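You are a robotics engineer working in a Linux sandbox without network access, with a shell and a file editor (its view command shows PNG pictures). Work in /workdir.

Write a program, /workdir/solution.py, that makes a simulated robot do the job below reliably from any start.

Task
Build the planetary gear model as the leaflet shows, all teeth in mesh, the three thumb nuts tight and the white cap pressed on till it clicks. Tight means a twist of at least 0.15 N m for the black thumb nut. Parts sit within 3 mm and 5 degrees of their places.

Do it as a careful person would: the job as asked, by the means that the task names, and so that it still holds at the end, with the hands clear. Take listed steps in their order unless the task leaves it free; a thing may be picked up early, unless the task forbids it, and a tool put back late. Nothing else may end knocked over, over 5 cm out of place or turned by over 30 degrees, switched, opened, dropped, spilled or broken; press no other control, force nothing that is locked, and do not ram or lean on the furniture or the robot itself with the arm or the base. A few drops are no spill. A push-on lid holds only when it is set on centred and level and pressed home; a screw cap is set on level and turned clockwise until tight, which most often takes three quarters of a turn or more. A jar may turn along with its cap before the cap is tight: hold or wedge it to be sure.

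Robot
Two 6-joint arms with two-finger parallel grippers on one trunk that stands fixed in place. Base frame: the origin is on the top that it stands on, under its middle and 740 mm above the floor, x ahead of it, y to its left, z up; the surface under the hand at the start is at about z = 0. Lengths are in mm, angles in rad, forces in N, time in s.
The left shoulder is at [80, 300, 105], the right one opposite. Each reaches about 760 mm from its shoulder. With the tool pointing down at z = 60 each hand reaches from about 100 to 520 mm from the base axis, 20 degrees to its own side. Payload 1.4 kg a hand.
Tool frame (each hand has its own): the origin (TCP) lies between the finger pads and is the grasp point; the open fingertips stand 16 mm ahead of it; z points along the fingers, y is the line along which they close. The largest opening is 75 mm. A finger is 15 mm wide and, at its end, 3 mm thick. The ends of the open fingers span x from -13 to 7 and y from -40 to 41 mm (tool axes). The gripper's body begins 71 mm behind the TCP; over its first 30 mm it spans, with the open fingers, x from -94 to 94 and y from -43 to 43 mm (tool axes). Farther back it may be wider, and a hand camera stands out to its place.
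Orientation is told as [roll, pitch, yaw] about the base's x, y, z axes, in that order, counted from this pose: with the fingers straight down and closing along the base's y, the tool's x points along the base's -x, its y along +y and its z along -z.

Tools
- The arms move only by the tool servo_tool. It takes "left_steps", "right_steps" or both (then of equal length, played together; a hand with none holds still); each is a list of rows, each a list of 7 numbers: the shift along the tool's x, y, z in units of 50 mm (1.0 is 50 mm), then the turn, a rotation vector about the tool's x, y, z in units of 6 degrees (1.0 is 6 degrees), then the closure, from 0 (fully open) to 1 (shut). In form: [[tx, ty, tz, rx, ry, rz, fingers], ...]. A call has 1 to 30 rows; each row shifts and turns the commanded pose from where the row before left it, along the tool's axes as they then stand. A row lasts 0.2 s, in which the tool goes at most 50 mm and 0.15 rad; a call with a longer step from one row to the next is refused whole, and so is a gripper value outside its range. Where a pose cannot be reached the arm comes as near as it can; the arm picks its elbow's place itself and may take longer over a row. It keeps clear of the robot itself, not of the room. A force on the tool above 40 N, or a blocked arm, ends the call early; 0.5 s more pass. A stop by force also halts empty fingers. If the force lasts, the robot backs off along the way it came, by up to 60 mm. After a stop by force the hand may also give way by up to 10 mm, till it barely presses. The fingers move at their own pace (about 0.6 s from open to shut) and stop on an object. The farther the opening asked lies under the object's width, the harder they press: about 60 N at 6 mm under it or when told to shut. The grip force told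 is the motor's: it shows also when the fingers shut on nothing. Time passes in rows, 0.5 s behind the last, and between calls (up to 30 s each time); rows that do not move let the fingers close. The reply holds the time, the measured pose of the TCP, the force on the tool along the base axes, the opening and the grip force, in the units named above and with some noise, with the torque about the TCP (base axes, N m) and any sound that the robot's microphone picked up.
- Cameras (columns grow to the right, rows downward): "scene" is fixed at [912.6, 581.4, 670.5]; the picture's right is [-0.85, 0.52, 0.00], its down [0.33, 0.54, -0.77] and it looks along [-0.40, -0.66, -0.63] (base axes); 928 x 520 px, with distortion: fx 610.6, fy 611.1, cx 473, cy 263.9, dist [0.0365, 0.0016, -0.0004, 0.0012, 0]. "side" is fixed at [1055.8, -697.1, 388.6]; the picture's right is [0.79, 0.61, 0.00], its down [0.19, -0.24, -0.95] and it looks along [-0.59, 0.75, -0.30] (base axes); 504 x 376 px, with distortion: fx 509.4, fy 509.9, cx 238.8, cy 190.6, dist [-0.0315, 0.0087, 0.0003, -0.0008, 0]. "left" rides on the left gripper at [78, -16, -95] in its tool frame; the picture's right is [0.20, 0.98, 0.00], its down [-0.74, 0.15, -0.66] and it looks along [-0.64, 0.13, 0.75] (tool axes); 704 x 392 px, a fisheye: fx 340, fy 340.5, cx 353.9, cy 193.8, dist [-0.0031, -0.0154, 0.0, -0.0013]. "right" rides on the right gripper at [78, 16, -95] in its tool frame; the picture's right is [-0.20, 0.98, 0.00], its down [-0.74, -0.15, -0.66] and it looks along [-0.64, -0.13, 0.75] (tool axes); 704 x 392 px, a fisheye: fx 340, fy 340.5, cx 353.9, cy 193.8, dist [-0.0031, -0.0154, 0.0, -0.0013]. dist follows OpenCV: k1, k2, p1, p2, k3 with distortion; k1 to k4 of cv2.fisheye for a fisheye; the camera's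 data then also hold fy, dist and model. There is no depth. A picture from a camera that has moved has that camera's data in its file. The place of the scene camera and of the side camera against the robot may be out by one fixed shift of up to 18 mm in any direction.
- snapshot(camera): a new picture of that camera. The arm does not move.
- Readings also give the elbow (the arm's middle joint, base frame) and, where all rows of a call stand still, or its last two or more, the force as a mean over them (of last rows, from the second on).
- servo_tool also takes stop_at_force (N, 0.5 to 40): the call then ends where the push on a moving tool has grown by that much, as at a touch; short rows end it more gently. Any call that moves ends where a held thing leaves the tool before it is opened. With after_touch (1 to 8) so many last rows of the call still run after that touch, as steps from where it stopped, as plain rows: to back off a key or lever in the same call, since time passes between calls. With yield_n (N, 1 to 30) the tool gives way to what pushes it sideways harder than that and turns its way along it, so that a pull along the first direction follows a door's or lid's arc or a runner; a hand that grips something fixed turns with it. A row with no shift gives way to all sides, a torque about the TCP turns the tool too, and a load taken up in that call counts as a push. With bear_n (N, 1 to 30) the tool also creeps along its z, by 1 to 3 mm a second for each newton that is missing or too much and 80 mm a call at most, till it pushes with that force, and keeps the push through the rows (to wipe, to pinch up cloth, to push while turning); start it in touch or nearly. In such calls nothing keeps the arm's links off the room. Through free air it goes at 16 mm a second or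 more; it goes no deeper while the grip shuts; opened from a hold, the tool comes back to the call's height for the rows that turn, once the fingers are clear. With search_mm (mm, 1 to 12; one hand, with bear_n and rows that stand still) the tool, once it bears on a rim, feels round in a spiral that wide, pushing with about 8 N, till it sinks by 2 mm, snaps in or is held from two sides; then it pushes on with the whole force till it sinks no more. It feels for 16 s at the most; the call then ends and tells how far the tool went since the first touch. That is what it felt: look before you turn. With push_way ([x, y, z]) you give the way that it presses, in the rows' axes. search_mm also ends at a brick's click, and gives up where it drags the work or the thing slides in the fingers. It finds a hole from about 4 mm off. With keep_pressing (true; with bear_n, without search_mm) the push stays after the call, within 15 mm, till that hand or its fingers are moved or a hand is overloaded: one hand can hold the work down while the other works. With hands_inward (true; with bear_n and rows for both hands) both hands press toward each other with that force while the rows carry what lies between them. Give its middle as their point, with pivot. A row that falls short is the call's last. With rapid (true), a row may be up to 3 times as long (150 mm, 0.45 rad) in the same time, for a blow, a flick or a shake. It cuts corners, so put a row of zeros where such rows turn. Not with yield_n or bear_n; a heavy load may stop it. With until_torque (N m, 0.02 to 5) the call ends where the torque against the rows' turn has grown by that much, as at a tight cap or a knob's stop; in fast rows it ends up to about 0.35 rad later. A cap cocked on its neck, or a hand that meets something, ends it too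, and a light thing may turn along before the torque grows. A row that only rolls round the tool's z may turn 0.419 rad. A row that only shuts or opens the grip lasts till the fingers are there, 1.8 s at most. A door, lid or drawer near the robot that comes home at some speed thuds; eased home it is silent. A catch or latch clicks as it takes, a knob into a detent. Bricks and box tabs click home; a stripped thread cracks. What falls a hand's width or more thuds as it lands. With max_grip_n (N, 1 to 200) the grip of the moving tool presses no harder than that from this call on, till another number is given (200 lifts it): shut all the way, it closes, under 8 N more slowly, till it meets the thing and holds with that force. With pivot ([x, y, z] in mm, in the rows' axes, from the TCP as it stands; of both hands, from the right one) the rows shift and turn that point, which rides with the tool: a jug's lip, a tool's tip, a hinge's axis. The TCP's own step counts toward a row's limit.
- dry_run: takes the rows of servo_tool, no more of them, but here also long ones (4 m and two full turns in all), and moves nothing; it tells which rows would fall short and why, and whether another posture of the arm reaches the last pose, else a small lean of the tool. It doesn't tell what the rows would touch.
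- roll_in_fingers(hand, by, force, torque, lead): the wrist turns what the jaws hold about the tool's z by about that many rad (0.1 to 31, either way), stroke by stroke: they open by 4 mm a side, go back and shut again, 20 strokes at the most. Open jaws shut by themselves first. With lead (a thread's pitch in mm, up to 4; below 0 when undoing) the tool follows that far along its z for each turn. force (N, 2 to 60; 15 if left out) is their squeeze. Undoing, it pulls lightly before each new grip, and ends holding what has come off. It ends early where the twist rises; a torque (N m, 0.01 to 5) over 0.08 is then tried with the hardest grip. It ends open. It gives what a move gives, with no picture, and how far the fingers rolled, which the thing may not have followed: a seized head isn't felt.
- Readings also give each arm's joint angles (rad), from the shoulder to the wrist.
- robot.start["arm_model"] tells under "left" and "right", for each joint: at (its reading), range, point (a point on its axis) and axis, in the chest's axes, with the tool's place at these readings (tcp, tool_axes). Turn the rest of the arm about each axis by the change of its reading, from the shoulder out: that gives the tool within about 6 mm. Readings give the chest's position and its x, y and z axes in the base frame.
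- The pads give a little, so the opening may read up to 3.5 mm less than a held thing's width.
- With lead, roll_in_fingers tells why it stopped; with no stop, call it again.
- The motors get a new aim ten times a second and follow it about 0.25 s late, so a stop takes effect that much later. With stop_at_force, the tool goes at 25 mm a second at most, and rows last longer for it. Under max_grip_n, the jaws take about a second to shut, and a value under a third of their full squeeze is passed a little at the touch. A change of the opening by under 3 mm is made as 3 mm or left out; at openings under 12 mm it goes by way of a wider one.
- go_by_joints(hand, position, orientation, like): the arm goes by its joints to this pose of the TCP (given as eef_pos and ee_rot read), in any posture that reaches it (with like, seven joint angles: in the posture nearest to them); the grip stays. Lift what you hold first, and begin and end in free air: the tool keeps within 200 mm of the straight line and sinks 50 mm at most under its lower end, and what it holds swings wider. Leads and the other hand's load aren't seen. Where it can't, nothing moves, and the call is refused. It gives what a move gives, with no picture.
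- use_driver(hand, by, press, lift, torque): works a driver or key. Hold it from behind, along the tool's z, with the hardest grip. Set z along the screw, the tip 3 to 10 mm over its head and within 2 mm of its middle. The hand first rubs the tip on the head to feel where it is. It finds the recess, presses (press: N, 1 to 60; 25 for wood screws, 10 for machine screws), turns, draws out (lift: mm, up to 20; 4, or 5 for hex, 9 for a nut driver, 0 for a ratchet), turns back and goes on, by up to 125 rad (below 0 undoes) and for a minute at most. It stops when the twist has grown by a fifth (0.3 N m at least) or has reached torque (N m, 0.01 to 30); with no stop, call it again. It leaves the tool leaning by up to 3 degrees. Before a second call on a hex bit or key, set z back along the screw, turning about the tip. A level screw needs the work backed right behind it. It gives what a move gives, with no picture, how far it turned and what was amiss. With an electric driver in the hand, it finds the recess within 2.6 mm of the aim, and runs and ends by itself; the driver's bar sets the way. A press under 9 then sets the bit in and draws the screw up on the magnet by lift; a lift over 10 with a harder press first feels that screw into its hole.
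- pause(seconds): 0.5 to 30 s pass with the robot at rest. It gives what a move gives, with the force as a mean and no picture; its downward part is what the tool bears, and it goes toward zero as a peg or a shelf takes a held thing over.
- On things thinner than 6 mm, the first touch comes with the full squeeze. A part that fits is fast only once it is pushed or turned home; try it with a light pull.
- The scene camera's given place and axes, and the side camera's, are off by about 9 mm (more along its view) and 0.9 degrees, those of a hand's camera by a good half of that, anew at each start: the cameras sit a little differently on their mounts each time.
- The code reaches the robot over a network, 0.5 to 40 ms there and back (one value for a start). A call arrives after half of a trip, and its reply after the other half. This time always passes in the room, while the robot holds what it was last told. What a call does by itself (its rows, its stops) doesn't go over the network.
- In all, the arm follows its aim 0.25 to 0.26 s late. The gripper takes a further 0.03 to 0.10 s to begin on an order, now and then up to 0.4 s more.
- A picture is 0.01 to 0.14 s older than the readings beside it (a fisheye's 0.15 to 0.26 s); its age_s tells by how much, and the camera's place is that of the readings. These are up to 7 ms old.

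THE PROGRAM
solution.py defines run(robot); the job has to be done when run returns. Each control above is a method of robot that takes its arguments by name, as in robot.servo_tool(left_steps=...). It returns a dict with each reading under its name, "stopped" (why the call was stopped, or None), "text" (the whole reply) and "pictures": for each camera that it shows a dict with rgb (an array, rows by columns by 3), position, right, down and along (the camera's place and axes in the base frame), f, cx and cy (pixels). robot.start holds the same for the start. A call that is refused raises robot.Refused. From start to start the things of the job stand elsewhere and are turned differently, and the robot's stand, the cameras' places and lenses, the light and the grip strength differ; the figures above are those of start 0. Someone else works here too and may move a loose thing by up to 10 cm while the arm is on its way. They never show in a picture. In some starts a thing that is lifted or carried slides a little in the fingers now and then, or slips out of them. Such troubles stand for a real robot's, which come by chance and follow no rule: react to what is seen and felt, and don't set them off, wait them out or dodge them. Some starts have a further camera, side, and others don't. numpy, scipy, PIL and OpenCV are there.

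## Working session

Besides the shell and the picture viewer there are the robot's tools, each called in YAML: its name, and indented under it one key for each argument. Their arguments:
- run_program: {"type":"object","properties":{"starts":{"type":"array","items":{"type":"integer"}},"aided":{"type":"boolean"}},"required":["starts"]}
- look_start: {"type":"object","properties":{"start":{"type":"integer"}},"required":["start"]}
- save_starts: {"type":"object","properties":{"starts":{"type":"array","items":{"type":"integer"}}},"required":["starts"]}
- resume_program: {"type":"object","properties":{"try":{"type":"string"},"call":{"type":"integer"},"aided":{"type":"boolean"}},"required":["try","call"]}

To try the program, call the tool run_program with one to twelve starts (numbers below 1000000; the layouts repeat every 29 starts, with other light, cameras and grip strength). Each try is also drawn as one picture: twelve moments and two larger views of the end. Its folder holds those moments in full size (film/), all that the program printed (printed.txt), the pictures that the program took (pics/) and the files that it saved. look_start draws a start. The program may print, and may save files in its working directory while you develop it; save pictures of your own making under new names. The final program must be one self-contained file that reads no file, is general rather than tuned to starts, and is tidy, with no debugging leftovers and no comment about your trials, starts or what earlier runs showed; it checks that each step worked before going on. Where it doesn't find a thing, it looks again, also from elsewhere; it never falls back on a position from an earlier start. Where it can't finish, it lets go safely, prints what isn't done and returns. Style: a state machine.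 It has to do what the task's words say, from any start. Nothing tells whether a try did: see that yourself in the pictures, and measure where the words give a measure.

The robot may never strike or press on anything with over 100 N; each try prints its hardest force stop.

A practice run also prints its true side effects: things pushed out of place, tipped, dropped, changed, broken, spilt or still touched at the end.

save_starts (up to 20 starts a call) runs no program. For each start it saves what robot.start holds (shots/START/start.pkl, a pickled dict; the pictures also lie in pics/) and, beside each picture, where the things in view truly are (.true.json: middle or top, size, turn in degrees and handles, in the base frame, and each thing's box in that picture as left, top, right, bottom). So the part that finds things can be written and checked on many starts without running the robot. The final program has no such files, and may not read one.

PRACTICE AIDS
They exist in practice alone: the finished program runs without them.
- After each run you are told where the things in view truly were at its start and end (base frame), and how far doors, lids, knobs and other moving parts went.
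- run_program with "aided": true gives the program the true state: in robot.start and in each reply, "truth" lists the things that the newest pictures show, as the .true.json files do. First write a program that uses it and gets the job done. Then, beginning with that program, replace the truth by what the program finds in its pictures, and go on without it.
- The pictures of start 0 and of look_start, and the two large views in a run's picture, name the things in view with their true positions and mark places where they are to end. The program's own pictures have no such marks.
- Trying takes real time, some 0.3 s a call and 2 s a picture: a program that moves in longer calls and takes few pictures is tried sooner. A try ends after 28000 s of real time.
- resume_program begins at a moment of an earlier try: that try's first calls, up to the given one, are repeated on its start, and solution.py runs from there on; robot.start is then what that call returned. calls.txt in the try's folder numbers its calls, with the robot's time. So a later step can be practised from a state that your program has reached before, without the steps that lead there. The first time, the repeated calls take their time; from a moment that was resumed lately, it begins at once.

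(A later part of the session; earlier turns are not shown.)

run_program:
  starts: [2,5,6]

```text
start 2: the program ran to its end; ended at 98 s after 46 calls; force stops 0; side effects: none; picture: runs/015_start2/film.png
truly, at the start (base frame, mm): sealed bearing middle [555.0, 125.0, 13.0], turned 90.0 degrees; sealed bearing middle [555.0, -240.0, 13.0], turned 90.0 degrees; sealed bearing middle [555.0, -300.0, 13.0], turned 90.0 degrees; sealed bearing middle [555.0, -360.0, 13.0], turned 90.0 degrees; sun gear middle [375.0, 135.0, 39.0], turned 90.0 degrees; planet gear middle [370.0, -170.0, 18.0], turned 90.0 degrees; planet gear middle [455.0, -170.0, 18.0], turned 90.0 degrees; planet gear middle [540.0, -170.0, 18.0], turned 90.0 degrees; ring gear middle [415.0, -312.0, 19.0], turned 90.0 degrees; planet carrier middle [394.0, 275.0, 20.0], turned 90.0 degrees; hand wheel middle [470.0, 140.0, 16.0], turned 90.0 degrees; black thumb nut middle [555.0, 195.0, 16.0], turned 90.0 degrees; black thumb nut middle [555.0, 255.0, 16.0], turned 90.0 degrees; black thumb nut middle [555.0, 315.0, 16.0], turned 90.0 degrees; shaft cap middle [495.0, 235.0, 16.0], turned 90.0 degrees; gear model base middle [460.0, -20.0, 34.0], turned 90.0 degrees
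truly, at the end (base frame, mm): sealed bearing middle [555.0, 125.0, 13.0], turned 90.0 degrees; sealed bearing middle [555.0, -240.0, 13.0], turned 90.0 degrees; sealed bearing middle [555.0, -300.0, 13.0], turned 90.0 degrees; sealed bearing middle [555.0, -360.0, 13.0], turned 90.0 degrees; sun gear middle [375.0, 135.0, 39.0], turned 90.0 degrees; planet gear middle [370.0, -170.0, 18.0], turned 90.0 degrees; planet gear middle [455.0, -170.0, 18.0], turned 90.0 degrees; planet gear middle [540.0, -170.0, 18.0], turned 90.0 degrees; ring gear middle [415.0, -312.0, 19.0], turned 90.0 degrees; planet carrier middle [394.0, 275.0, 20.0], turned 90.0 degrees; hand wheel middle [470.0, 140.0, 16.0], turned 90.0 degrees; black thumb nut middle [555.0, 195.0, 16.0], turned 90.0 degrees; black thumb nut middle [555.0, 255.0, 16.0], turned 90.0 degrees; black thumb nut middle [555.0, 315.0, 16.0], turned 90.0 degrees; shaft cap middle [495.0, 235.0, 16.0], turned 90.0 degrees; gear model base middle [460.0, -20.0, 34.0], turned 90.0 degrees
7 0.19 1.28] [-0.05 -0.03 -0.05]
4  -1.1   1.8  -4.0   3.8  -1.5  -1.0 | [-0.13  0.34  0.08] [-0.07  0.08 -0.03]
5  -2.0   2.3   6.4  -7.0  -1.2  -1.1 | [-0.23  0.89 -2.75] [-0.06  0.09  0.03]
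6  -2.4   2.4 -11.0   5.6  -1.1  -1.1 | [0.86 1.39 1.96] [ 0.02 -0.17  0.05]
    top  -0.8  -3.4 -33.6  29.4  -1.5  -3.0  wanted  -3.0  -5.0 -15.7  15.8  -6.0  -6.0 [ -0.95  -0.57 -10.55]
7  -1.4   3.0  -7.8   4.4  -1.4  -1.0 | [0.53 0.7  0.72] [-0.04 -0.04 -0.01]
8  -3.0   3.0 -20.7  11.8  -1.5  -2.9 | [1.59 1.98 4.34] [ 0.09 -0.33 -0.01]
9  -1.3   9.6  19.8  -9.5   1.6  -1.0 | [ -2.9    0.23 -10.63] [-0.2   1.12  0.07]
10  -1.5   7.0  -9.9   0.6   0.7   1.3 | [ 1.59  1.31 -0.39] [ 0.04 -0.12  0.17]
11   0.2   6.8 -14.4   7.4   2.8  -0.7 | [1.22 0.72 0.68] [0.16 0.03 0.02]
12  -0.1  -4.4  -2.2   4.8   2.4   2.3 | [-0.47  0.26  2.59] [ 0.08 -0.08  0.19]
13   0.4  -4.2   5.9  -4.3   1.2   0.4 | [-0.19 -0.1   0.51] [ 0.09 -0.13  0.03]
corr  -6.6  16.7 -22.2  11.9   5.3  -3.2 q2 1.0781664389919277

start 5: the program ran to its end; ended at 98 s after 46 calls; force stops 0; side effects: none; picture: runs/015_start5/film.png
truly, at the start (base frame, mm): sealed bearing middle [555.0, 125.0, 13.0], turned 90.0 degrees; sealed bearing middle [555.0, -240.0, 13.0], turned 90.0 degrees; sealed bearing middle [555.0, -300.0, 13.0], turned 90.0 degrees; sealed bearing middle [555.0, -360.0, 13.0], turned 90.0 degrees; sun gear middle [375.0, 135.0, 39.0], turned 90.0 degrees; planet gear middle [370.0, -170.0, 18.0], turned 90.0 degrees; planet gear middle [455.0, -170.0, 18.0], turned 90.0 degrees; planet gear middle [540.0, -170.0, 18.0], turned 90.0 degrees; ring gear middle [415.0, -312.0, 19.0], turned 90.0 degrees; planet carrier middle [394.0, 275.0, 20.0], turned 90.0 degrees; hand wheel middle [470.0, 140.0, 16.0], turned 90.0 degrees; black thumb nut middle [555.0, 195.0, 16.0], turned 90.0 degrees; black thumb nut middle [555.0, 255.0, 16.0], turned 90.0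 degrees; black thumb nut middle [555.0, 315.0, 16.0], turned 90.0 degrees; shaft cap middle [495.0, 235.0, 16.0], turned 90.0 degrees; gear model base middle [460.0, -20.0, 34.0], turned 90.0 degrees
truly, at the end (base frame, mm): sealed bearing middle [555.0, 125.0, 13.0], turned 90.0 degrees; sealed bearing middle [555.0, -240.0, 13.0], turned 90.0 degrees; sealed bearing middle [555.0, -300.0, 13.0], turned 90.0 degrees; sealed bearing middle [555.0, -360.0, 13.0], turned 90.0 degrees; sun gear middle [375.0, 135.0, 39.0], turned 90.0 degrees; planet gear middle [370.0, -170.0, 18.0], turned 90.0 degrees; planet gear middle [455.0, -170.0, 18.0], turned 90.0 degrees; planet gear middle [540.0, -170.0, 18.0], turned 90.0 degrees; ring gear middle [415.0, -312.0, 19.0], turned 90.0 degrees; planet carrier middle [394.0, 275.0, 20.0], turned 90.0 degrees; hand wheel middle [470.0, 140.0, 16.0], turned 90.0 degrees; black thumb nut middle [555.0, 195.0, 16.0], turned 90.0 degrees; black thumb nut middle [555.0, 255.0, 16.0], turned 90.0 degrees; black thumb nut middle [555.0, 315.0, 16.0], turned 90.0 degrees; shaft cap middle [495.0, 235.0, 16.0], turned 90.0 degrees; gear model base middle [460.0, -20.0, 34.0], turned 90.0 degrees
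 1.76] [ 0.   -0.18 -0.01]
4   2.5   1.8 -15.0   8.3   0.7   1.0 | [1.83 0.81 3.35] [-0.08 -0.27  0.08]
5  -1.1   4.8  -3.1   1.7  -1.4   1.0 | [ 0.03 -0.34 -1.54] [ 0.15  0.16 -0.08]
6   2.1   5.2  -6.7   1.9   0.8   1.0 | [ 1.15  0.71 -0.61] [-0.01  0.02  0.05]
    top   2.9  -6.3 -34.5  28.5   3.5   2.9  wanted   3.0  -5.0 -15.7  15.8   6.0   6.0 [ -1.8   -0.65 -12.38]
7   1.0   4.7   1.4  -2.8   0.5   1.0 | [ 0.24  0.47 -2.64] [ 0.05  0.18 -0.01]
8   0.4   2.5  -3.0  -2.4   0.2   2.5 | [ 1.21 -0.02 -0.11] [ 0.01 -0.18 -0.11]
9  -0.2   2.6 -10.2   7.5   0.4  -1.6 | [ 0.47 -0.41  1.48] [-0.06  0.01  0.05]
10   1.8   3.1   7.3  -9.1   1.6   0.5 | [ 0.44  0.62 -3.29] [-0.05  0.09  0.04]
11  -1.5   2.8  -7.0   4.8  -0.6  -1.5 | [ 0.2  -0.82  0.49] [0.   0.04 0.01]
12  -0.6  -2.4  -5.9   2.1  -0.9  -0.3 | [ 0.93 -0.47  2.98] [-0.06 -0.35 -0.  ]
13  -1.3   2.2  -5.5   4.8  -1.0  -0.2 | [-0.06 -0.53  0.33] [ 0.06  0.07 -0.04]
corr  -2.9  10.8 -17.6   2.7  -2.2  -2.6 q2 1.0716162951761525

start 6: the program ran to its end; ended at 97 s after 46 calls; force stops 0; side effects: none; picture: runs/015_start6/film.png
truly, at the start (base frame, mm): sealed bearing middle [555.0, 125.0, 13.0], turned 90.0 degrees; sealed bearing middle [555.0, -240.0, 13.0], turned 90.0 degrees; sealed bearing middle [555.0, -300.0, 13.0], turned 90.0 degrees; sealed bearing middle [555.0, -360.0, 13.0], turned 90.0 degrees; sun gear middle [375.0, 135.0, 39.0], turned 90.0 degrees; planet gear middle [370.0, -170.0, 18.0], turned 90.0 degrees; planet gear middle [455.0, -170.0, 18.0], turned 90.0 degrees; planet gear middle [540.0, -170.0, 18.0], turned 90.0 degrees; ring gear middle [415.0, -312.0, 19.0], turned 90.0 degrees; planet carrier middle [394.0, 275.0, 20.0], turned 90.0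 degrees; hand wheel middle [470.0, 140.0, 16.0], turned 90.0 degrees; black thumb nut middle [555.0, 195.0, 16.0], turned 90.0 degrees; black thumb nut middle [555.0, 255.0, 16.0], turned 90.0 degrees; black thumb nut middle [555.0, 315.0, 16.0], turned 90.0 degrees; shaft cap middle [495.0, 235.0, 16.0], turned 90.0 degrees; gear model base middle [460.0, -20.0, 34.0], turned 90.0 degrees
truly, at the end (base frame, mm): sealed bearing middle [555.0, 125.0, 13.0], turned 90.0 degrees; sealed bearing middle [555.0, -240.0, 13.0], turned 90.0 degrees; sealed bearing middle [555.0, -300.0, 13.0], turned 90.0 degrees; sealed bearing middle [555.0, -360.0, 13.0], turned 90.0 degrees; sun gear middle [375.0, 135.0, 39.0], turned 90.0 degrees; planet gear middle [370.0, -170.0, 18.0], turned 90.0 degrees; planet gear middle [455.0, -170.0, 18.0], turned 90.0 degrees; planet gear middle [540.0, -170.0, 18.0], turned 90.0 degrees; ring gear middle [415.0, -312.0, 19.0], turned 90.0 degrees; planet carrier middle [394.0, 275.0, 20.0], turned 90.0 degrees; hand wheel middle [470.0, 140.0, 16.0], turned 90.0 degrees; black thumb nut middle [555.0, 195.0, 16.0], turned 90.0 degrees; black thumb nut middle [555.0, 255.0, 16.0], turned 90.0 degrees; black thumb nut middle [555.0, 315.0, 16.0], turned 90.0 degrees; shaft cap middle [495.0, 235.0, 16.0], turned 90.0 degrees; gear model base middle [460.0, -20.0, 34.0], turned 90.0 degrees
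-4.51] [-0.08  0.19 -0.05]
4   1.6   7.5   0.8  -4.4  -0.9   1.1 | [ 0.78 -0.87 -3.74] [-0.13  0.19 -0.06]
5   0.4   6.0  -2.1  -2.6  -1.1   1.2 | [ 0.92 -0.22 -2.19] [-0.11  0.05  0.01]
6   0.5   6.2  -0.7  -6.2  -3.2  -2.8 | [ 1.47 -0.3  -2.48] [-0.07 -0.06 -0.26]
    top   2.6  -9.1 -14.9  11.6   6.4  10.7  wanted   3.0  -5.0 -15.8  15.8   6.0   6.0 [-1.31  0.45 -8.68]
7   0.3   7.3  -8.2  -1.3  -3.1  -2.8 | [ 1.98 -0.01 -0.95] [-0.05 -0.14 -0.24]
8  -0.6   4.6 -10.0  -3.5  -5.4  -0.7 | [3.   0.28 1.17] [-0.11 -0.56 -0.14]
9   0.1   3.9   7.4  -6.7  -3.0  -2.8 | [-0.2  -0.52 -3.88] [-0.14  0.23 -0.23]
10  -1.9   7.2  -7.3   4.1  -3.9   6.5 | [ 0.38  0.19 -1.59] [-0.42  0.13  0.33]
11  -0.5   0.3   2.5  -1.2  -2.3  -2.4 | [-0.3  -0.12 -0.87] [-0.08  0.07 -0.16]
12   4.1 -10.1  -5.5   4.2   1.6  -1.4 | [ 1.29 -1.52  6.61] [ 0.29 -0.6  -0.26]
13   1.5  -0.6 -10.6   5.8   1.8   0.6 | [ 1.32 -0.18  3.35] [ 0.15 -0.28 -0.01]
corr   6.9  11.0 -29.2   5.4  -4.9   6.9 q2 1.0765467142822898
```

```bash
cd /workdir/runs; for d in 015_start2 015_start5; do cut -c1-110 $d/printed.txt; done
```

```text
cfg 4 3 2
0  -1.2   6.9  -4.3   4.1   1.5   1.0 | [-0.46  0.75 -2.4 ] [-0.05  0.38  0.16]
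1  -1.1   4.3   2.3  -0.0   1.5  -4.0 | [-0.96  0.76 -2.94] [ 0.08  0.41 -0.1 ]
2  -0.1   1.1  -0.3  -0.1   0.8   2.9 | [ 0.02  0.07 -0.47] [-0.05  0.03  0.18]
3  -0.6  -4.5   3.9  -3.7   0.3  -4.0 | [0.01 0.56 1.29] [ 0.18 -0.21 -0.16]
4  -0.8  -9.5   6.3  -5.2  -3.6  -3.0 | [ 0.19 -0.03  3.18] [ 0.03 -0.5  -0.2 ]
5  -0.0  -9.4   5.8  -3.8  -3.2   0.9 | [ 0.11 -0.55  3.19] [-0.07 -0.46 -0.04]
6   0.7 -11.3  12.9  -7.8  -1.5   3.0 | [-0.5 -0.9  2.1] [-0.06 -0.38  0.07]
    top  -1.9   9.6 -44.6  32.8  -1.8  -9.9  wanted  -3.0  -5.0 -15.7  15.8  -6.0  -6.0 [-1.91 -1.71 -7.24]
7   0.8  -9.6   6.2  -3.2  -1.5  -1.0 | [-0.1  -0.66  3.07] [ 0.05 -0.38 -0.14]
8   1.6  -9.0  14.0  -8.1  -1.9   3.1 | [-0.6  -1.51  0.65] [-0.12 -0.22  0.01]
9   2.3  -8.7  -3.6   4.2   1.2   0.1 | [ 0.54 -0.92  5.27] [ 0.18 -0.43 -0.1 ]
10   0.6  -3.2  -1.3  -1.9  -0.2  -0.6 | [ 0.94 -0.08  2.17] [ 0.1  -0.35 -0.07]
11   1.5   8.6 -22.1  14.4  -0.5  -0.5 | [ 1.67 -0.4   1.76] [-0.02  0.05 -0.12]
12   1.1   3.9  15.3  -7.8   0.2   0.0 | [-1.69 -1.04 -6.4 ] [-0.16  0.63 -0.05]
13  -0.5   0.1   9.0  -5.3   0.1   0.1 | [-0.91  0.02 -2.59] [-0.05  0.21  0.03]
corr   3.2   4.6   6.4   0.4   2.5   1.9 q2 1.0597038862463495
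cfg 8 4 2
0   1.3   3.0   6.4  -3.4   1.3   1.0 | [-0.66 -0.73 -3.38] [-0.05  0.34  0.01]
1   0.5   2.9   0.5   4.8   0.6  -1.0 | [-1.29 -0.48 -2.  ] [-0.07  0.47 -0.06]
2   0.7   0.5   6.1  -5.5  -1.5  -3.0 | [-0.04 -0.48 -1.82] [-0.01  0.06 -0.23]
3   0.8   0.1 -11.8   6.3  -1.5   3.0 | [ 1.5  -0.39  3.33] [-0.07 -0.34  0.07]
4  -0.6   0.2  -0.1  -4.1  -1.7  -1.0 | [0.92 0.34 0.25] [ 0.   -0.24 -0.06]
5  -1.3   1.1 -16.4   8.7  -3.5   4.0 | [1.78 0.42 4.13] [-0.17 -0.44  0.18]
6  -1.7   0.9 -18.9   6.4  -3.3  -1.1 | [2.74 1.18 5.21] [ 0.04 -0.68 -0.04]
    top   3.7   2.8 -20.0  21.4   6.4   8.0  wanted   3.0   5.0 -32.1  31.9   6.0   6.0 [ 0.09  1.3  -3.54]
7  -1.5   0.7  -9.9   3.4  -3.4   3.0 | [1.44 0.5  2.6 ] [-0.16 -0.38  0.15]
8  -1.6   2.9 -14.5   3.8  -3.3   1.0 | [2.25 0.9  2.97] [-0.07 -0.48  0.06]
9  -0.7   1.2  -6.1   6.1  -3.6  -0.9 | [ 0.02 -0.2   0.93] [-0.17  0.02 -0.1 ]
10  -0.2  -1.8   8.7  -5.3  -1.2   2.9 | [-0.66 -0.43 -1.53] [-0.16  0.05  0.12]
11   0.5  -1.6  -1.5   1.3   0.5  -1.1 | [ 0.15 -0.1   1.19] [ 0.08 -0.08 -0.07]
12  -1.4   2.7  -1.2  -0.1   0.7  -2.9 | [-0.09  1.01 -1.01] [ 0.09  0.11 -0.05]
13  -0.1   3.0  10.5  -6.6   0.9  -0.9 | [-1.09 -0.02 -4.5 ] [-0.04  0.4  -0.01]
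corr  -0.6  10.9   8.4  -4.5  -4.1  -3.7 q2 1.0555248675136326
cfg 4 6 2
0   0.2   0.9  -5.8   7.5   1.7  -1.1 | [-0.47  0.13  0.89] [ 0.07  0.17 -0.02]
1  -1.2   0.7   0.1  -3.6  -1.5  -1.0 | [ 0.64  0.62 -0.1 ] [-0.   -0.17 -0.02]
2  -2.0   1.1   1.0  -1.8  -1.2  -1.1 | [-0.12  0.9  -0.78] [-0.04  0.01  0.03]
3  -0.7   0.7  -6.2   5.2  -1.7  -1.0 | [0.17 0.19 1.28] [-0.05 -0.03 -0.05]
4  -1.1   1.8  -4.0   3.8  -1.5  -1.0 | [-0.13  0.34  0.08] [-0.07  0.08 -0.03]
5  -2.0   2.3   6.4  -7.0  -1.2  -1.1 | [-0.23  0.89 -2.75] [-0.06  0.09  0.03]
6  -2.4   2.4 -11.0   5.6  -1.1  -1.1 | [0.86 1.39 1.96] [ 0.02 -0.17  0.05]
    top  -0.8  -3.4 -33.6  29.4  -1.5  -3.0  wanted  -3.0  -5.0 -15.7  15.8  -6.0  -6.0 [ -0.95  -0.57 -10.55]
7  -1.4   3.0  -7.8   4.4  -1.4  -1.0 | [0.53 0.7  0.72] [-0.04 -0.04 -0.01]
8  -3.0   3.0 -20.7  11.8  -1.5  -2.9 | [1.59 1.98 4.34] [ 0.09 -0.33 -0.01]
9  -1.3   9.6  19.8  -9.5   1.6  -1.0 | [ -2.9    0.23 -10.63] [-0.2   1.12  0.07]
10  -1.5   7.0  -9.9   0.6   0.7   1.3 | [ 1.59  1.31 -0.39] [ 0.04 -0.12  0.17]
11   0.2   6.8 -14.4   7.4   2.8  -0.7 | [1.22 0.72 0.68] [0.16 0.03 0.02]
12  -0.1  -4.4  -2.2   4.8   2.4   2.3 | [-0.47  0.26  2.59] [ 0.08 -0.08  0.19]
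13   0.4  -4.2   5.9  -4.3   1.2   0.4 | [-0.19 -0.1   0.51] [ 0.09 -0.13  0.03]
corr  -6.6  16.7 -22.2  11.9   5.3  -3.2 q2 1.0781664389919277
                                                                                                              
cfg 4 3 2
0  -3.1   9.1  -6.0   5.2   0.6   1.0 | [-0.63 -1.56 -3.05] [ 0.13  0.46 -0.24]
1   0.9  -5.5  12.8  -7.8   0.6   1.0 | [-0.78  0.68 -0.78] [-0.01 -0.03 -0.01]
2   0.8  -4.3   4.4   0.3   0.6  -1.0 | [-0.78  0.54  0.74] [-0.05  0.03  0.08]
3   4.0  -4.5 -12.3   8.6   1.5   1.0 | [1.61 1.55 5.64] [-0.17 -0.44  0.14]
4   3.5  -4.6  -0.7  -1.6   1.7  -1.0 | [1.15 1.25 2.71] [-0.22 -0.36  0.2 ]
5   1.8  -3.9 -21.0  11.6   0.9  -1.1 | [2.62 0.05 7.98] [-0.28 -0.72  0.13]
6   0.9  -4.4   2.0  -2.0   0.6  -1.0 | [0.27 0.25 1.74] [-0.12 -0.23  0.08]
    top  -5.1   2.4 -32.8  22.3  -3.8  -3.0  wanted  -3.0  -5.0 -15.7  15.8  -6.0  -6.0 [-1.66  2.72 -7.85]
7   1.8  -4.5  -1.8   3.1   0.9   0.9 | [0.15 0.86 2.64] [-0.07 -0.17  0.03]
8   1.4  -3.8   3.8  -1.6   1.4   0.1 | [-0.21  0.61  0.8 ] [-0.09 -0.07  0.04]
9   1.5  -4.0   3.9  -4.4   1.4   0.1 | [0.43 0.49 1.08] [-0.13 -0.23  0.05]
10   1.3  -8.9  -2.1   0.5   1.0  -0.3 | [0.9  0.25 5.14] [-0.22 -0.56  0.06]
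11   0.5  16.3  -1.6   2.5   1.3  -3.4 | [-0.88  0.15 -7.94] [0.11 0.99 0.17]
12  -0.2  -4.3   1.7  -1.7   0.8   1.6 | [ 0.13 -0.22  1.75] [-0.06 -0.24 -0.11]
13   1.5  -3.9 -12.1   7.3   0.9   1.6 | [1.51 0.3  5.39] [-0.13 -0.48 -0.02]
corr   3.1  -5.6   2.7   1.3   6.8   0.8 q2 1.0612666280488536
cfg 8 4 2
0   2.3  -0.8  10.8  -7.1   0.8   1.0 | [-0.52  1.29 -2.59] [0.03 0.16 0.06]
1  -1.0  -0.8  -3.3   4.8   0.5  -1.0 | [-0.46 -0.56  1.11] [-0.04  0.05 -0.02]
2  -1.0  -0.7  -0.0  -1.9   0.5  -1.0 | [ 0.29 -0.77  0.51] [-0.09 -0.13 -0.02]
3   0.2  -0.6  -8.3   6.7   0.8   1.0 | [ 0.44 -0.09  2.53] [-0.05 -0.12 -0.06]
4   0.0   0.1  -0.4  -1.7   0.8   1.0 | [ 0.43 -0.2   0.18] [-0.05 -0.1  -0.07]
5   0.2   0.6  -1.2  -2.3   0.8   1.0 | [ 0.75 -0.19  0.24] [-0.06 -0.15 -0.06]
6  -1.1   0.0  -0.8  -0.1   0.6   1.0 | [ 0.05 -0.65  0.27] [-0.01 -0.05 -0.13]
    top   3.0   1.7 -20.3  21.1   3.5   3.0  wanted   3.0   5.0 -32.1  31.9   6.0   6.0 [-0.06 -1.16 -4.2 ]
7  -1.6   0.9   2.3  -1.9  -1.3  -1.0 | [-0.31 -0.62 -1.04] [ 0.05  0.06 -0.01]
8   0.2   1.8  -3.3  -0.0   0.9  -0.9 | [ 0.65 -0.26  0.14] [-0.09 -0.06  0.03]
9   0.5   2.0  -7.7   4.4   0.8   1.1 | [ 0.72 -0.    1.15] [-0.03 -0.07 -0.05]
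10  -2.1  -1.6   4.2   0.5  -1.5   0.6 | [-1.21 -0.52 -0.58] [ 0.14  0.14 -0.11]
11  -0.7  -0.9   2.3   0.2  -1.3  -1.5 | [-0.57 -0.05 -0.31] [0.05 0.08 0.07]
12   0.5   3.9  11.6  -9.6  -1.1   1.2 | [-0.48  0.65 -5.06] [ 0.17  0.3  -0.  ]
13  -0.9   2.8  -5.9   0.4  -1.3  -0.7 | [ 1.04 -0.61  0.45] [ 0.   -0.16  0.02]
corr  -1.3   4.5   9.1  -8.2  -1.2  -0.7 q2 1.0552837942848203
cfg 4 6 2
0  -1.5   0.8   5.6  -2.7  -1.3   1.0 | [-0.83 -0.3  -2.03] [ 0.15  0.18 -0.1 ]
1   0.6   0.9  -2.9  -2.2   0.7  -3.0 | [ 1.14 -0.23  0.66] [-0.17 -0.2   0.17]
2  -1.0   0.8  -1.7   1.1  -1.5  -1.0 | [ 0.02 -0.32  0.07] [ 0.05 -0.    0.03]
3   2.8   2.0  -9.6   4.6   0.6   3.0 | [1.47 1.18 1.76] [ 0.   -0.18 -0.01]
4   2.5   1.8 -15.0   8.3   0.7   1.0 | [1.83 0.81 3.35] [-0.08 -0.27  0.08]
5  -1.1   4.8  -3.1   1.7  -1.4   1.0 | [ 0.03 -0.34 -1.54] [ 0.15  0.16 -0.08]
6   2.1   5.2  -6.7   1.9   0.8   1.0 | [ 1.15  0.71 -0.61] [-0.01  0.02  0.05]
    top   2.9  -6.3 -34.5  28.5   3.5   2.9  wanted   3.0  -5.0 -15.7  15.8   6.0   6.0 [ -1.8   -0.65 -12.38]
7   1.0   4.7   1.4  -2.8   0.5   1.0 | [ 0.24  0.47 -2.64] [ 0.05  0.18 -0.01]
8   0.4   2.5  -3.0  -2.4   0.2   2.5 | [ 1.21 -0.02 -0.11] [ 0.01 -0.18 -0.11]
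9  -0.2   2.6 -10.2   7.5   0.4  -1.6 | [ 0.47 -0.41  1.48] [-0.06  0.01  0.05]
10   1.8   3.1   7.3  -9.1   1.6   0.5 | [ 0.44  0.62 -3.29] [-0.05  0.09  0.04]
11  -1.5   2.8  -7.0   4.8  -0.6  -1.5 | [ 0.2  -0.82  0.49] [0.   0.04 0.01]
12  -0.6  -2.4  -5.9   2.1  -0.9  -0.3 | [ 0.93 -0.47  2.98] [-0.06 -0.35 -0.  ]
13  -1.3   2.2  -5.5   4.8  -1.0  -0.2 | [-0.06 -0.53  0.33] [ 0.06  0.07 -0.04]
corr  -2.9  10.8 -17.6   2.7  -2.2  -2.6 q2 1.0716162951761525
                                                                                                              
```

```bash
cd /workdir; ls; ls runs; wc -l src/*.py dev/*.py; cat dev/build.sh
```

```text
dev
pics
runs
shots
solution.py
src
start0
003_start0
004_start0
005_start0
005_start3
006_start0
007_start0
008_start0
008_start11
008_start5
009_start0
009_start1
009_start2
009_start3
010_start0
011_start0
012_start0
013_start0
014_start0
014_start1
014_start2
014_start3
014_start4
015_start2
015_start5
015_start6
    86 src/a_geometry.py
   163 src/b_shapes.py
   214 src/c_vision.py
   281 src/d_arm.py
    65 src/e_parts.py
   360 src/f_builder.py
    30 dev/ba.py
    28 dev/cam.py
    89 dev/dv.py
    48 dev/ex.py
    28 dev/fing.py
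    26 dev/fing2.py
   112 dev/fit.py
    30 dev/kfit.py
    19 dev/kid.py
    43 dev/kin.py
    43 dev/lab.py
    21 dev/lag.py
    41 dev/leaf1.py
    19 dev/mast.py
    17 dev/ov.py
     4 dev/pl.py
    13 dev/plot.py
  1169 dev/sol.py
    26 dev/sv.py
    12 dev/view.py
    12 dev/zoom.py
  2999 total
#!/bin/bash
cat /workdir/src/[a-z]_*.py > /workdir/dev/sol.py
```

```bash
cd /workdir; cat src/a_geometry.py src/b_shapes.py
```

```text
import cv2
import numpy as np
from numpy.linalg import inv, norm
from scipy.spatial.transform import Rotation

DEG = np.pi / 180
UP = np.array([0.0, 0.0, 1.0])


class Trouble(Exception):
    """A step did not come off; the text says what was seen or felt."""


# ---------------------------------------------------------------- rigid motions

def turned(vector):
    """The rotation matrix of a rotation vector."""
    return cv2.Rodrigues(np.array(vector, float))[0]


def turn_of(matrix):
    """The rotation vector of a rotation matrix."""
    return Rotation.from_matrix(matrix).as_rotvec()


def frame(place=(0, 0, 0), axes=None):
    pose = np.eye(4)
    pose[:3, 3] = place
    if axes is not None:
        pose[:3, :3] = axes
    return pose


def upright(place, yaw=0.0):
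    return frame(place, turned(yaw * UP))


def carry(pose, points):
    return np.asarray(points, float) @ pose[:3, :3].T + pose[:3, 3]


def nudged(pose, step):
    """The pose after a shift and a turn (six numbers) in its own axes."""
    return pose @ frame(step[:3], turned(step[3:]))


def step_between(first, second):
    relative = inv(first) @ second
    return np.r_[relative[:3, 3], turn_of(relative[:3, :3])]


def raised(pose, height):
    return frame(height * UP) @ pose


def swung(pose, point, vector):
    """The pose turned about a fixed point."""
    return frame(point, turned(vector)) @ frame(-np.asarray(point)) @ pose


def yaw_of(pose):
    return np.arctan2(pose[1, 0] - pose[0, 1], pose[0, 0] + pose[1, 1])


def lean_of(pose):
    return np.arccos(np.clip(pose[2, 2], -1, 1))


def wrap(angle, period=2 * np.pi):
    return (angle + period / 2) % period - period / 2


def polar(radius, angle, z=0.0):
    return np.array([radius * np.cos(angle), radius * np.sin(angle), z])


def hand_axes(heading, lean):
    """Fingers pointing down, leaning towards the heading and closing across it."""
    return turned(heading * UP) @ turned([0, -lean, 0]) @ np.diag([-1.0, 1.0, -1.0])


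def spread(across, up, tip, yaw):
    """The covariance of an upright thing's pose."""
    return np.diag(np.square([across, across, up, tip, tip, yaw]))


# ---------------------------------------------------------------- what things look like

def ring_edge(radius, z, at=(0, 0), arc=(0, 2 * np.pi)):
    """Points on a level circle, each with its tangent."""
    count = int(np.clip(radius * (arc[1] - arc[0]) / 1.6, 12, 150))
    a = arc[0] + (np.arange(count) + 0.5) * (arc[1] - arc[0]) / count
    return np.c_[at[0] + radius * np.cos(a), at[1] + radius * np.sin(a), np.full(count, z),
                 -np.sin(a), np.cos(a), np.zeros(count)]


def line_edge(start, end, pitch=1.6):
    """Points on a straight edge, each with its tangent."""
    start, way = np.array(start, float), np.subtract(end, start)
    count = max(2, round(norm(way) / pitch))
    share = (np.arange(count)[:, None] + 0.5) / count
    return np.c_[start + way * share, np.tile(way / norm(way), (count, 1))]


def repeated(edges, fold):
    """The edges, set all round the axis so many times."""
    edges = np.vstack(edges)
    turns = [turned(2 * np.pi * k / fold * UP).T for k in range(fold)]
    return [np.c_[edges[:, :3] @ axes, edges[:, 3:] @ axes] for axes in turns]


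class Shape:
    """A thing's edges and bulk in its own frame, whose z is its axis.

    edges: what can be seen without knowing how the thing is turned; marks: what shows its turn,
    fold times round; walls: upright cylinders (x, y, radius, z0, z1), seen by their outlines;
    tubes: solids (x, y, outer radius, inner radius, z0, z1) that hide what lies behind them.
    """

    def __init__(self, edges=(), walls=(), tubes=(), marks=(), fold=1):
        self.edges, self.walls, self.marks, self.fold = list(edges), walls, list(marks), fold
        self.tubes = np.array(tubes, float).reshape(-1, 6)

    def outline(self, eye, marks=True):
        edges = self.edges + (self.marks if marks else [])
        for x, y, radius, low, high in self.walls:
            towards = np.arctan2(eye[1] - y, eye[0] - x)
            aside = np.arccos(min(1, radius / np.hypot(eye[0] - x, eye[1] - y)))
            for angle in (towards - aside, towards + aside):
                foot = polar(radius, angle) + (x, y, 0)
                edges = edges + [line_edge(foot + low * UP, foot + high * UP)]
        return np.vstack(edges)

    def hides(self, points, eye):
        """Which of the points lie behind this thing for the eye."""
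        x, y, outer, inner, low, high = self.tubes.T
        way = eye - points
        dx, dy = points[:, :1] - x, points[:, 1:2] - y
        a = way[:, :1] ** 2 + way[:, 1:2] ** 2 + 1e-9
        b, c = dx * way[:, :1] + dy * way[:, 1:2], dx * dx + dy * dy

        def within(radius):
            root = np.sqrt(np.maximum(b * b - a * (c - radius ** 2), 0))
            return (-b - root) / a, (-b + root) / a

        levels = np.sort([(z - points[:, 2:]) / (way[:, 2:] + 1e-9) for z in (low + 0.1, high - 0.1)], 0)
        enter, leave = within(outer - 0.1)
        enter = np.maximum(np.maximum(enter, levels[0]), 0)
        leave = np.minimum(np.minimum(leave, levels[1]), 1)
        bore_in, bore_out = within(inner + 0.1)
        return ((enter < leave) & ~((inner > 0) & (bore_in <= enter) & (leave <= bore_out))).any(1)


STUDS = [polar(45, k * 120 * DEG + np.pi)[:2] for k in range(3)]
PLATE_TOP = 9.4           # above the kit board
SEAT, CENTRE_TOP, SHOULDER, STUD_TOP = 0.9, 16.5, 20.7, 39.6      # above the plate


def plate_shape():
    edges = repeated([line_edge((85, -74, 0), (85, 74, 0), 3)], 4)
    edges += [ring_edge(8, SEAT - 0.2, at) for at in STUDS + [(0, 0)]]
    walls = [(0, 0, 5.85, 3, CENTRE_TOP - 2)]
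    tubes = [(0, 0, 6, 0, 0, CENTRE_TOP)]
    for x, y in STUDS:
        walls += [(x, y, 5.85, 3, SHOULDER - 2), (x, y, 2.5, SHOULDER + 2, STUD_TOP - 3)]
        tubes += [(x, y, 5.85, 0, 0, SHOULDER), (x, y, 2.5, 0, 0, STUD_TOP)]
    return Shape(edges, walls, tubes)


def gear_marks():
    return repeated([line_edge((20, 0, 17), (25, 0, 17)), line_edge((25.5, 0, 3), (25.5, 0, 14), 2.5)], 15)


PLATE = plate_shape()
BEARING = Shape([ring_edge(14, 8), ring_edge(11.6, 8), ring_edge(8.4, 8), ring_edge(6, 8), ring_edge(14, 0)],
                [(0, 0, 14, 1, 7)], [(0, 0, 14, 6, 0, 8)])
PLANET = Shape([ring_edge(19, 17), ring_edge(6.2, 17)], (), [(0, 0, 25.5, 6.2, 0, 17)], gear_marks(), 15)
SUN = Shape([ring_edge(19, 17), ring_edge(8.5, 17)], [(0, 0, 8.5, 19, 36), (0, 0, 4.2, 53, 58)],
            [(0, 0, 25.5, 0, 0, 17), (0, 0, 8.5, 0, 17, 50), (0, 0, 4.2, 0, 50, 60)], gear_marks(), 15)
RING = Shape([ring_edge(78, 19), ring_edge(71.3, 19), ring_edge(78, 0)], (), [(0, 0, 78, 65, 0, 19)],
             repeated([line_edge((66, 0, 19), (70.5, 0, 19))], 45), 45)
NUT = Shape([ring_edge(11.3, 14), ring_edge(2.8, 14), ring_edge(11.7, 0.4)], [(0, 0, 12, 2, 12)],
            [(0, 0, 11.7, 0, 0, 13)])
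CAP = Shape([ring_edge(7.2, 14), ring_edge(10, 11.5), ring_edge(10, 0)], [(0, 0, 10, 1, 10.5)],
            [(0, 0, 10, 0, 0, 11.5), (0, 0, 7.2, 0, 0, 14)])
WHEEL = Shape([ring_edge(26.8, 11), ring_edge(20.6, 11), ring_edge(12, 14), ring_edge(27, 0)],
              [(0, 0, 27, 1, 10)], [(0, 0, 26.8, 20.6, 0, 11), (0, 0, 12, 0, 0, 14)],
              repeated([line_edge((7.2, -3.4, 14), (7.2, 3.4, 14))], 6), 6)
CARRIER = Shape([ring_edge(9, 6)], (),
                [(0, 0, 14, 9, 0, 6)] + [(*(k * at), 7, 0, 0, 6) for at in STUDS for k in (0.4, 0.6, 0.8, 1)],
                repeated([ring_edge(3, 6, (-45, 0)), ring_edge(9, 6, (-45, 0), (60 * DEG, 300 * DEG)),
                          line_edge((-16, 6.5, 6), (-37, 6.5, 6)), line_edge((-16, -6.5, 6), (-37, -6.5, 6)),
                          ring_edge(15, 6, arc=(-28 * DEG, 28 * DEG))], 3), 3)

# The leaflet's frame lies on the table under the middle of its lower edge; it leans back along -x.
LEAFLET_HALF, LEAFLET_FOOT, LEAFLET_TOP = 210, np.array([0.0, 0.0, 5.0]), np.array([-148.5, 0.0, 267.0])
LEAFLET_CORNERS = np.array([end + (0, side * LEAFLET_HALF, 0) for end, side in
                            ((LEAFLET_FOOT, -1), (LEAFLET_FOOT, 1), (LEAFLET_TOP, 1), (LEAFLET_TOP, -1))])
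LEAFLET = Shape([line_edge(LEAFLET_CORNERS[k - 1], LEAFLET_CORNERS[k], 5) for k in range(4)])

# A finger's outline as its own hand's camera sees it; y counts from the pad outwards.
FINGER = np.array([(-64.08, 2.33, -50), (-6.31, -1.13, 14.22), (5.5, -0.5, 16), (6.08, 1.91, 15.8),
                   (6.28, 6.66, -11.5), (6.44, 22.65, -50)])


def finger_points(points, side, opening):
    return (points + (0, opening / 2, 0)) * (1, side, 1)


def open_fingers_shape():
    edges = []
    for side in (1, -1):
        corners = finger_points(FINGER, side, 75)
        for k, (start, end) in enumerate([(0.4, 0.95), (0.15, 0.85), (0.25, 0.75), (0.05, 0.9), (0.1, 0.7)]):
            way = corners[k + 1] - corners[k]
            edges.append(line_edge(corners[k] + start * way, corners[k] + end * way, 0.4 if k == 2 else 2))
    return Shape(edges)


OPEN_FINGERS = open_fingers_shape()




class Blob:
    """How a thing stands out in a picture: its colour, and points on it and beside it.

    colour is a hue in degrees, "white" or "black"; the thing looks the same fold times round.
    """

    def __init__(self, colour, inside, outside, contrast, fold=0):
        self.colour, self.contrast = colour, contrast
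        self.inside, self.outside = (np.vstack(edges)[:, :3] for edges in (inside, outside))
        self.inside, self.outside = (points[::1 + len(points) // 36] for points in (self.inside, self.outside))
        self.yaws = np.arange(0, 360 / fold, 10) * DEG if fold else [0.0]


def square_edge(half):
    return repeated([line_edge((half, -half, 0), (half, half, 0), 20)], 4)


def leaflet_edge(grown):
    corners = LEAFLET_CORNERS.mean(0) + grown * (LEAFLET_CORNERS - LEAFLET_CORNERS.mean(0))
    return [line_edge(corners[k - 1], corners[k], 45) for k in range(4)]


PLATE_BLOB = Blob("white", square_edge(74), square_edge(106), 0.25, 4)
LEAFLET_BLOB = Blob("white", leaflet_edge(0.95), leaflet_edge(1.1), 0.05)
LEAFLET_BLOB.yaws = np.arange(-24, 25, 6) * DEG
```

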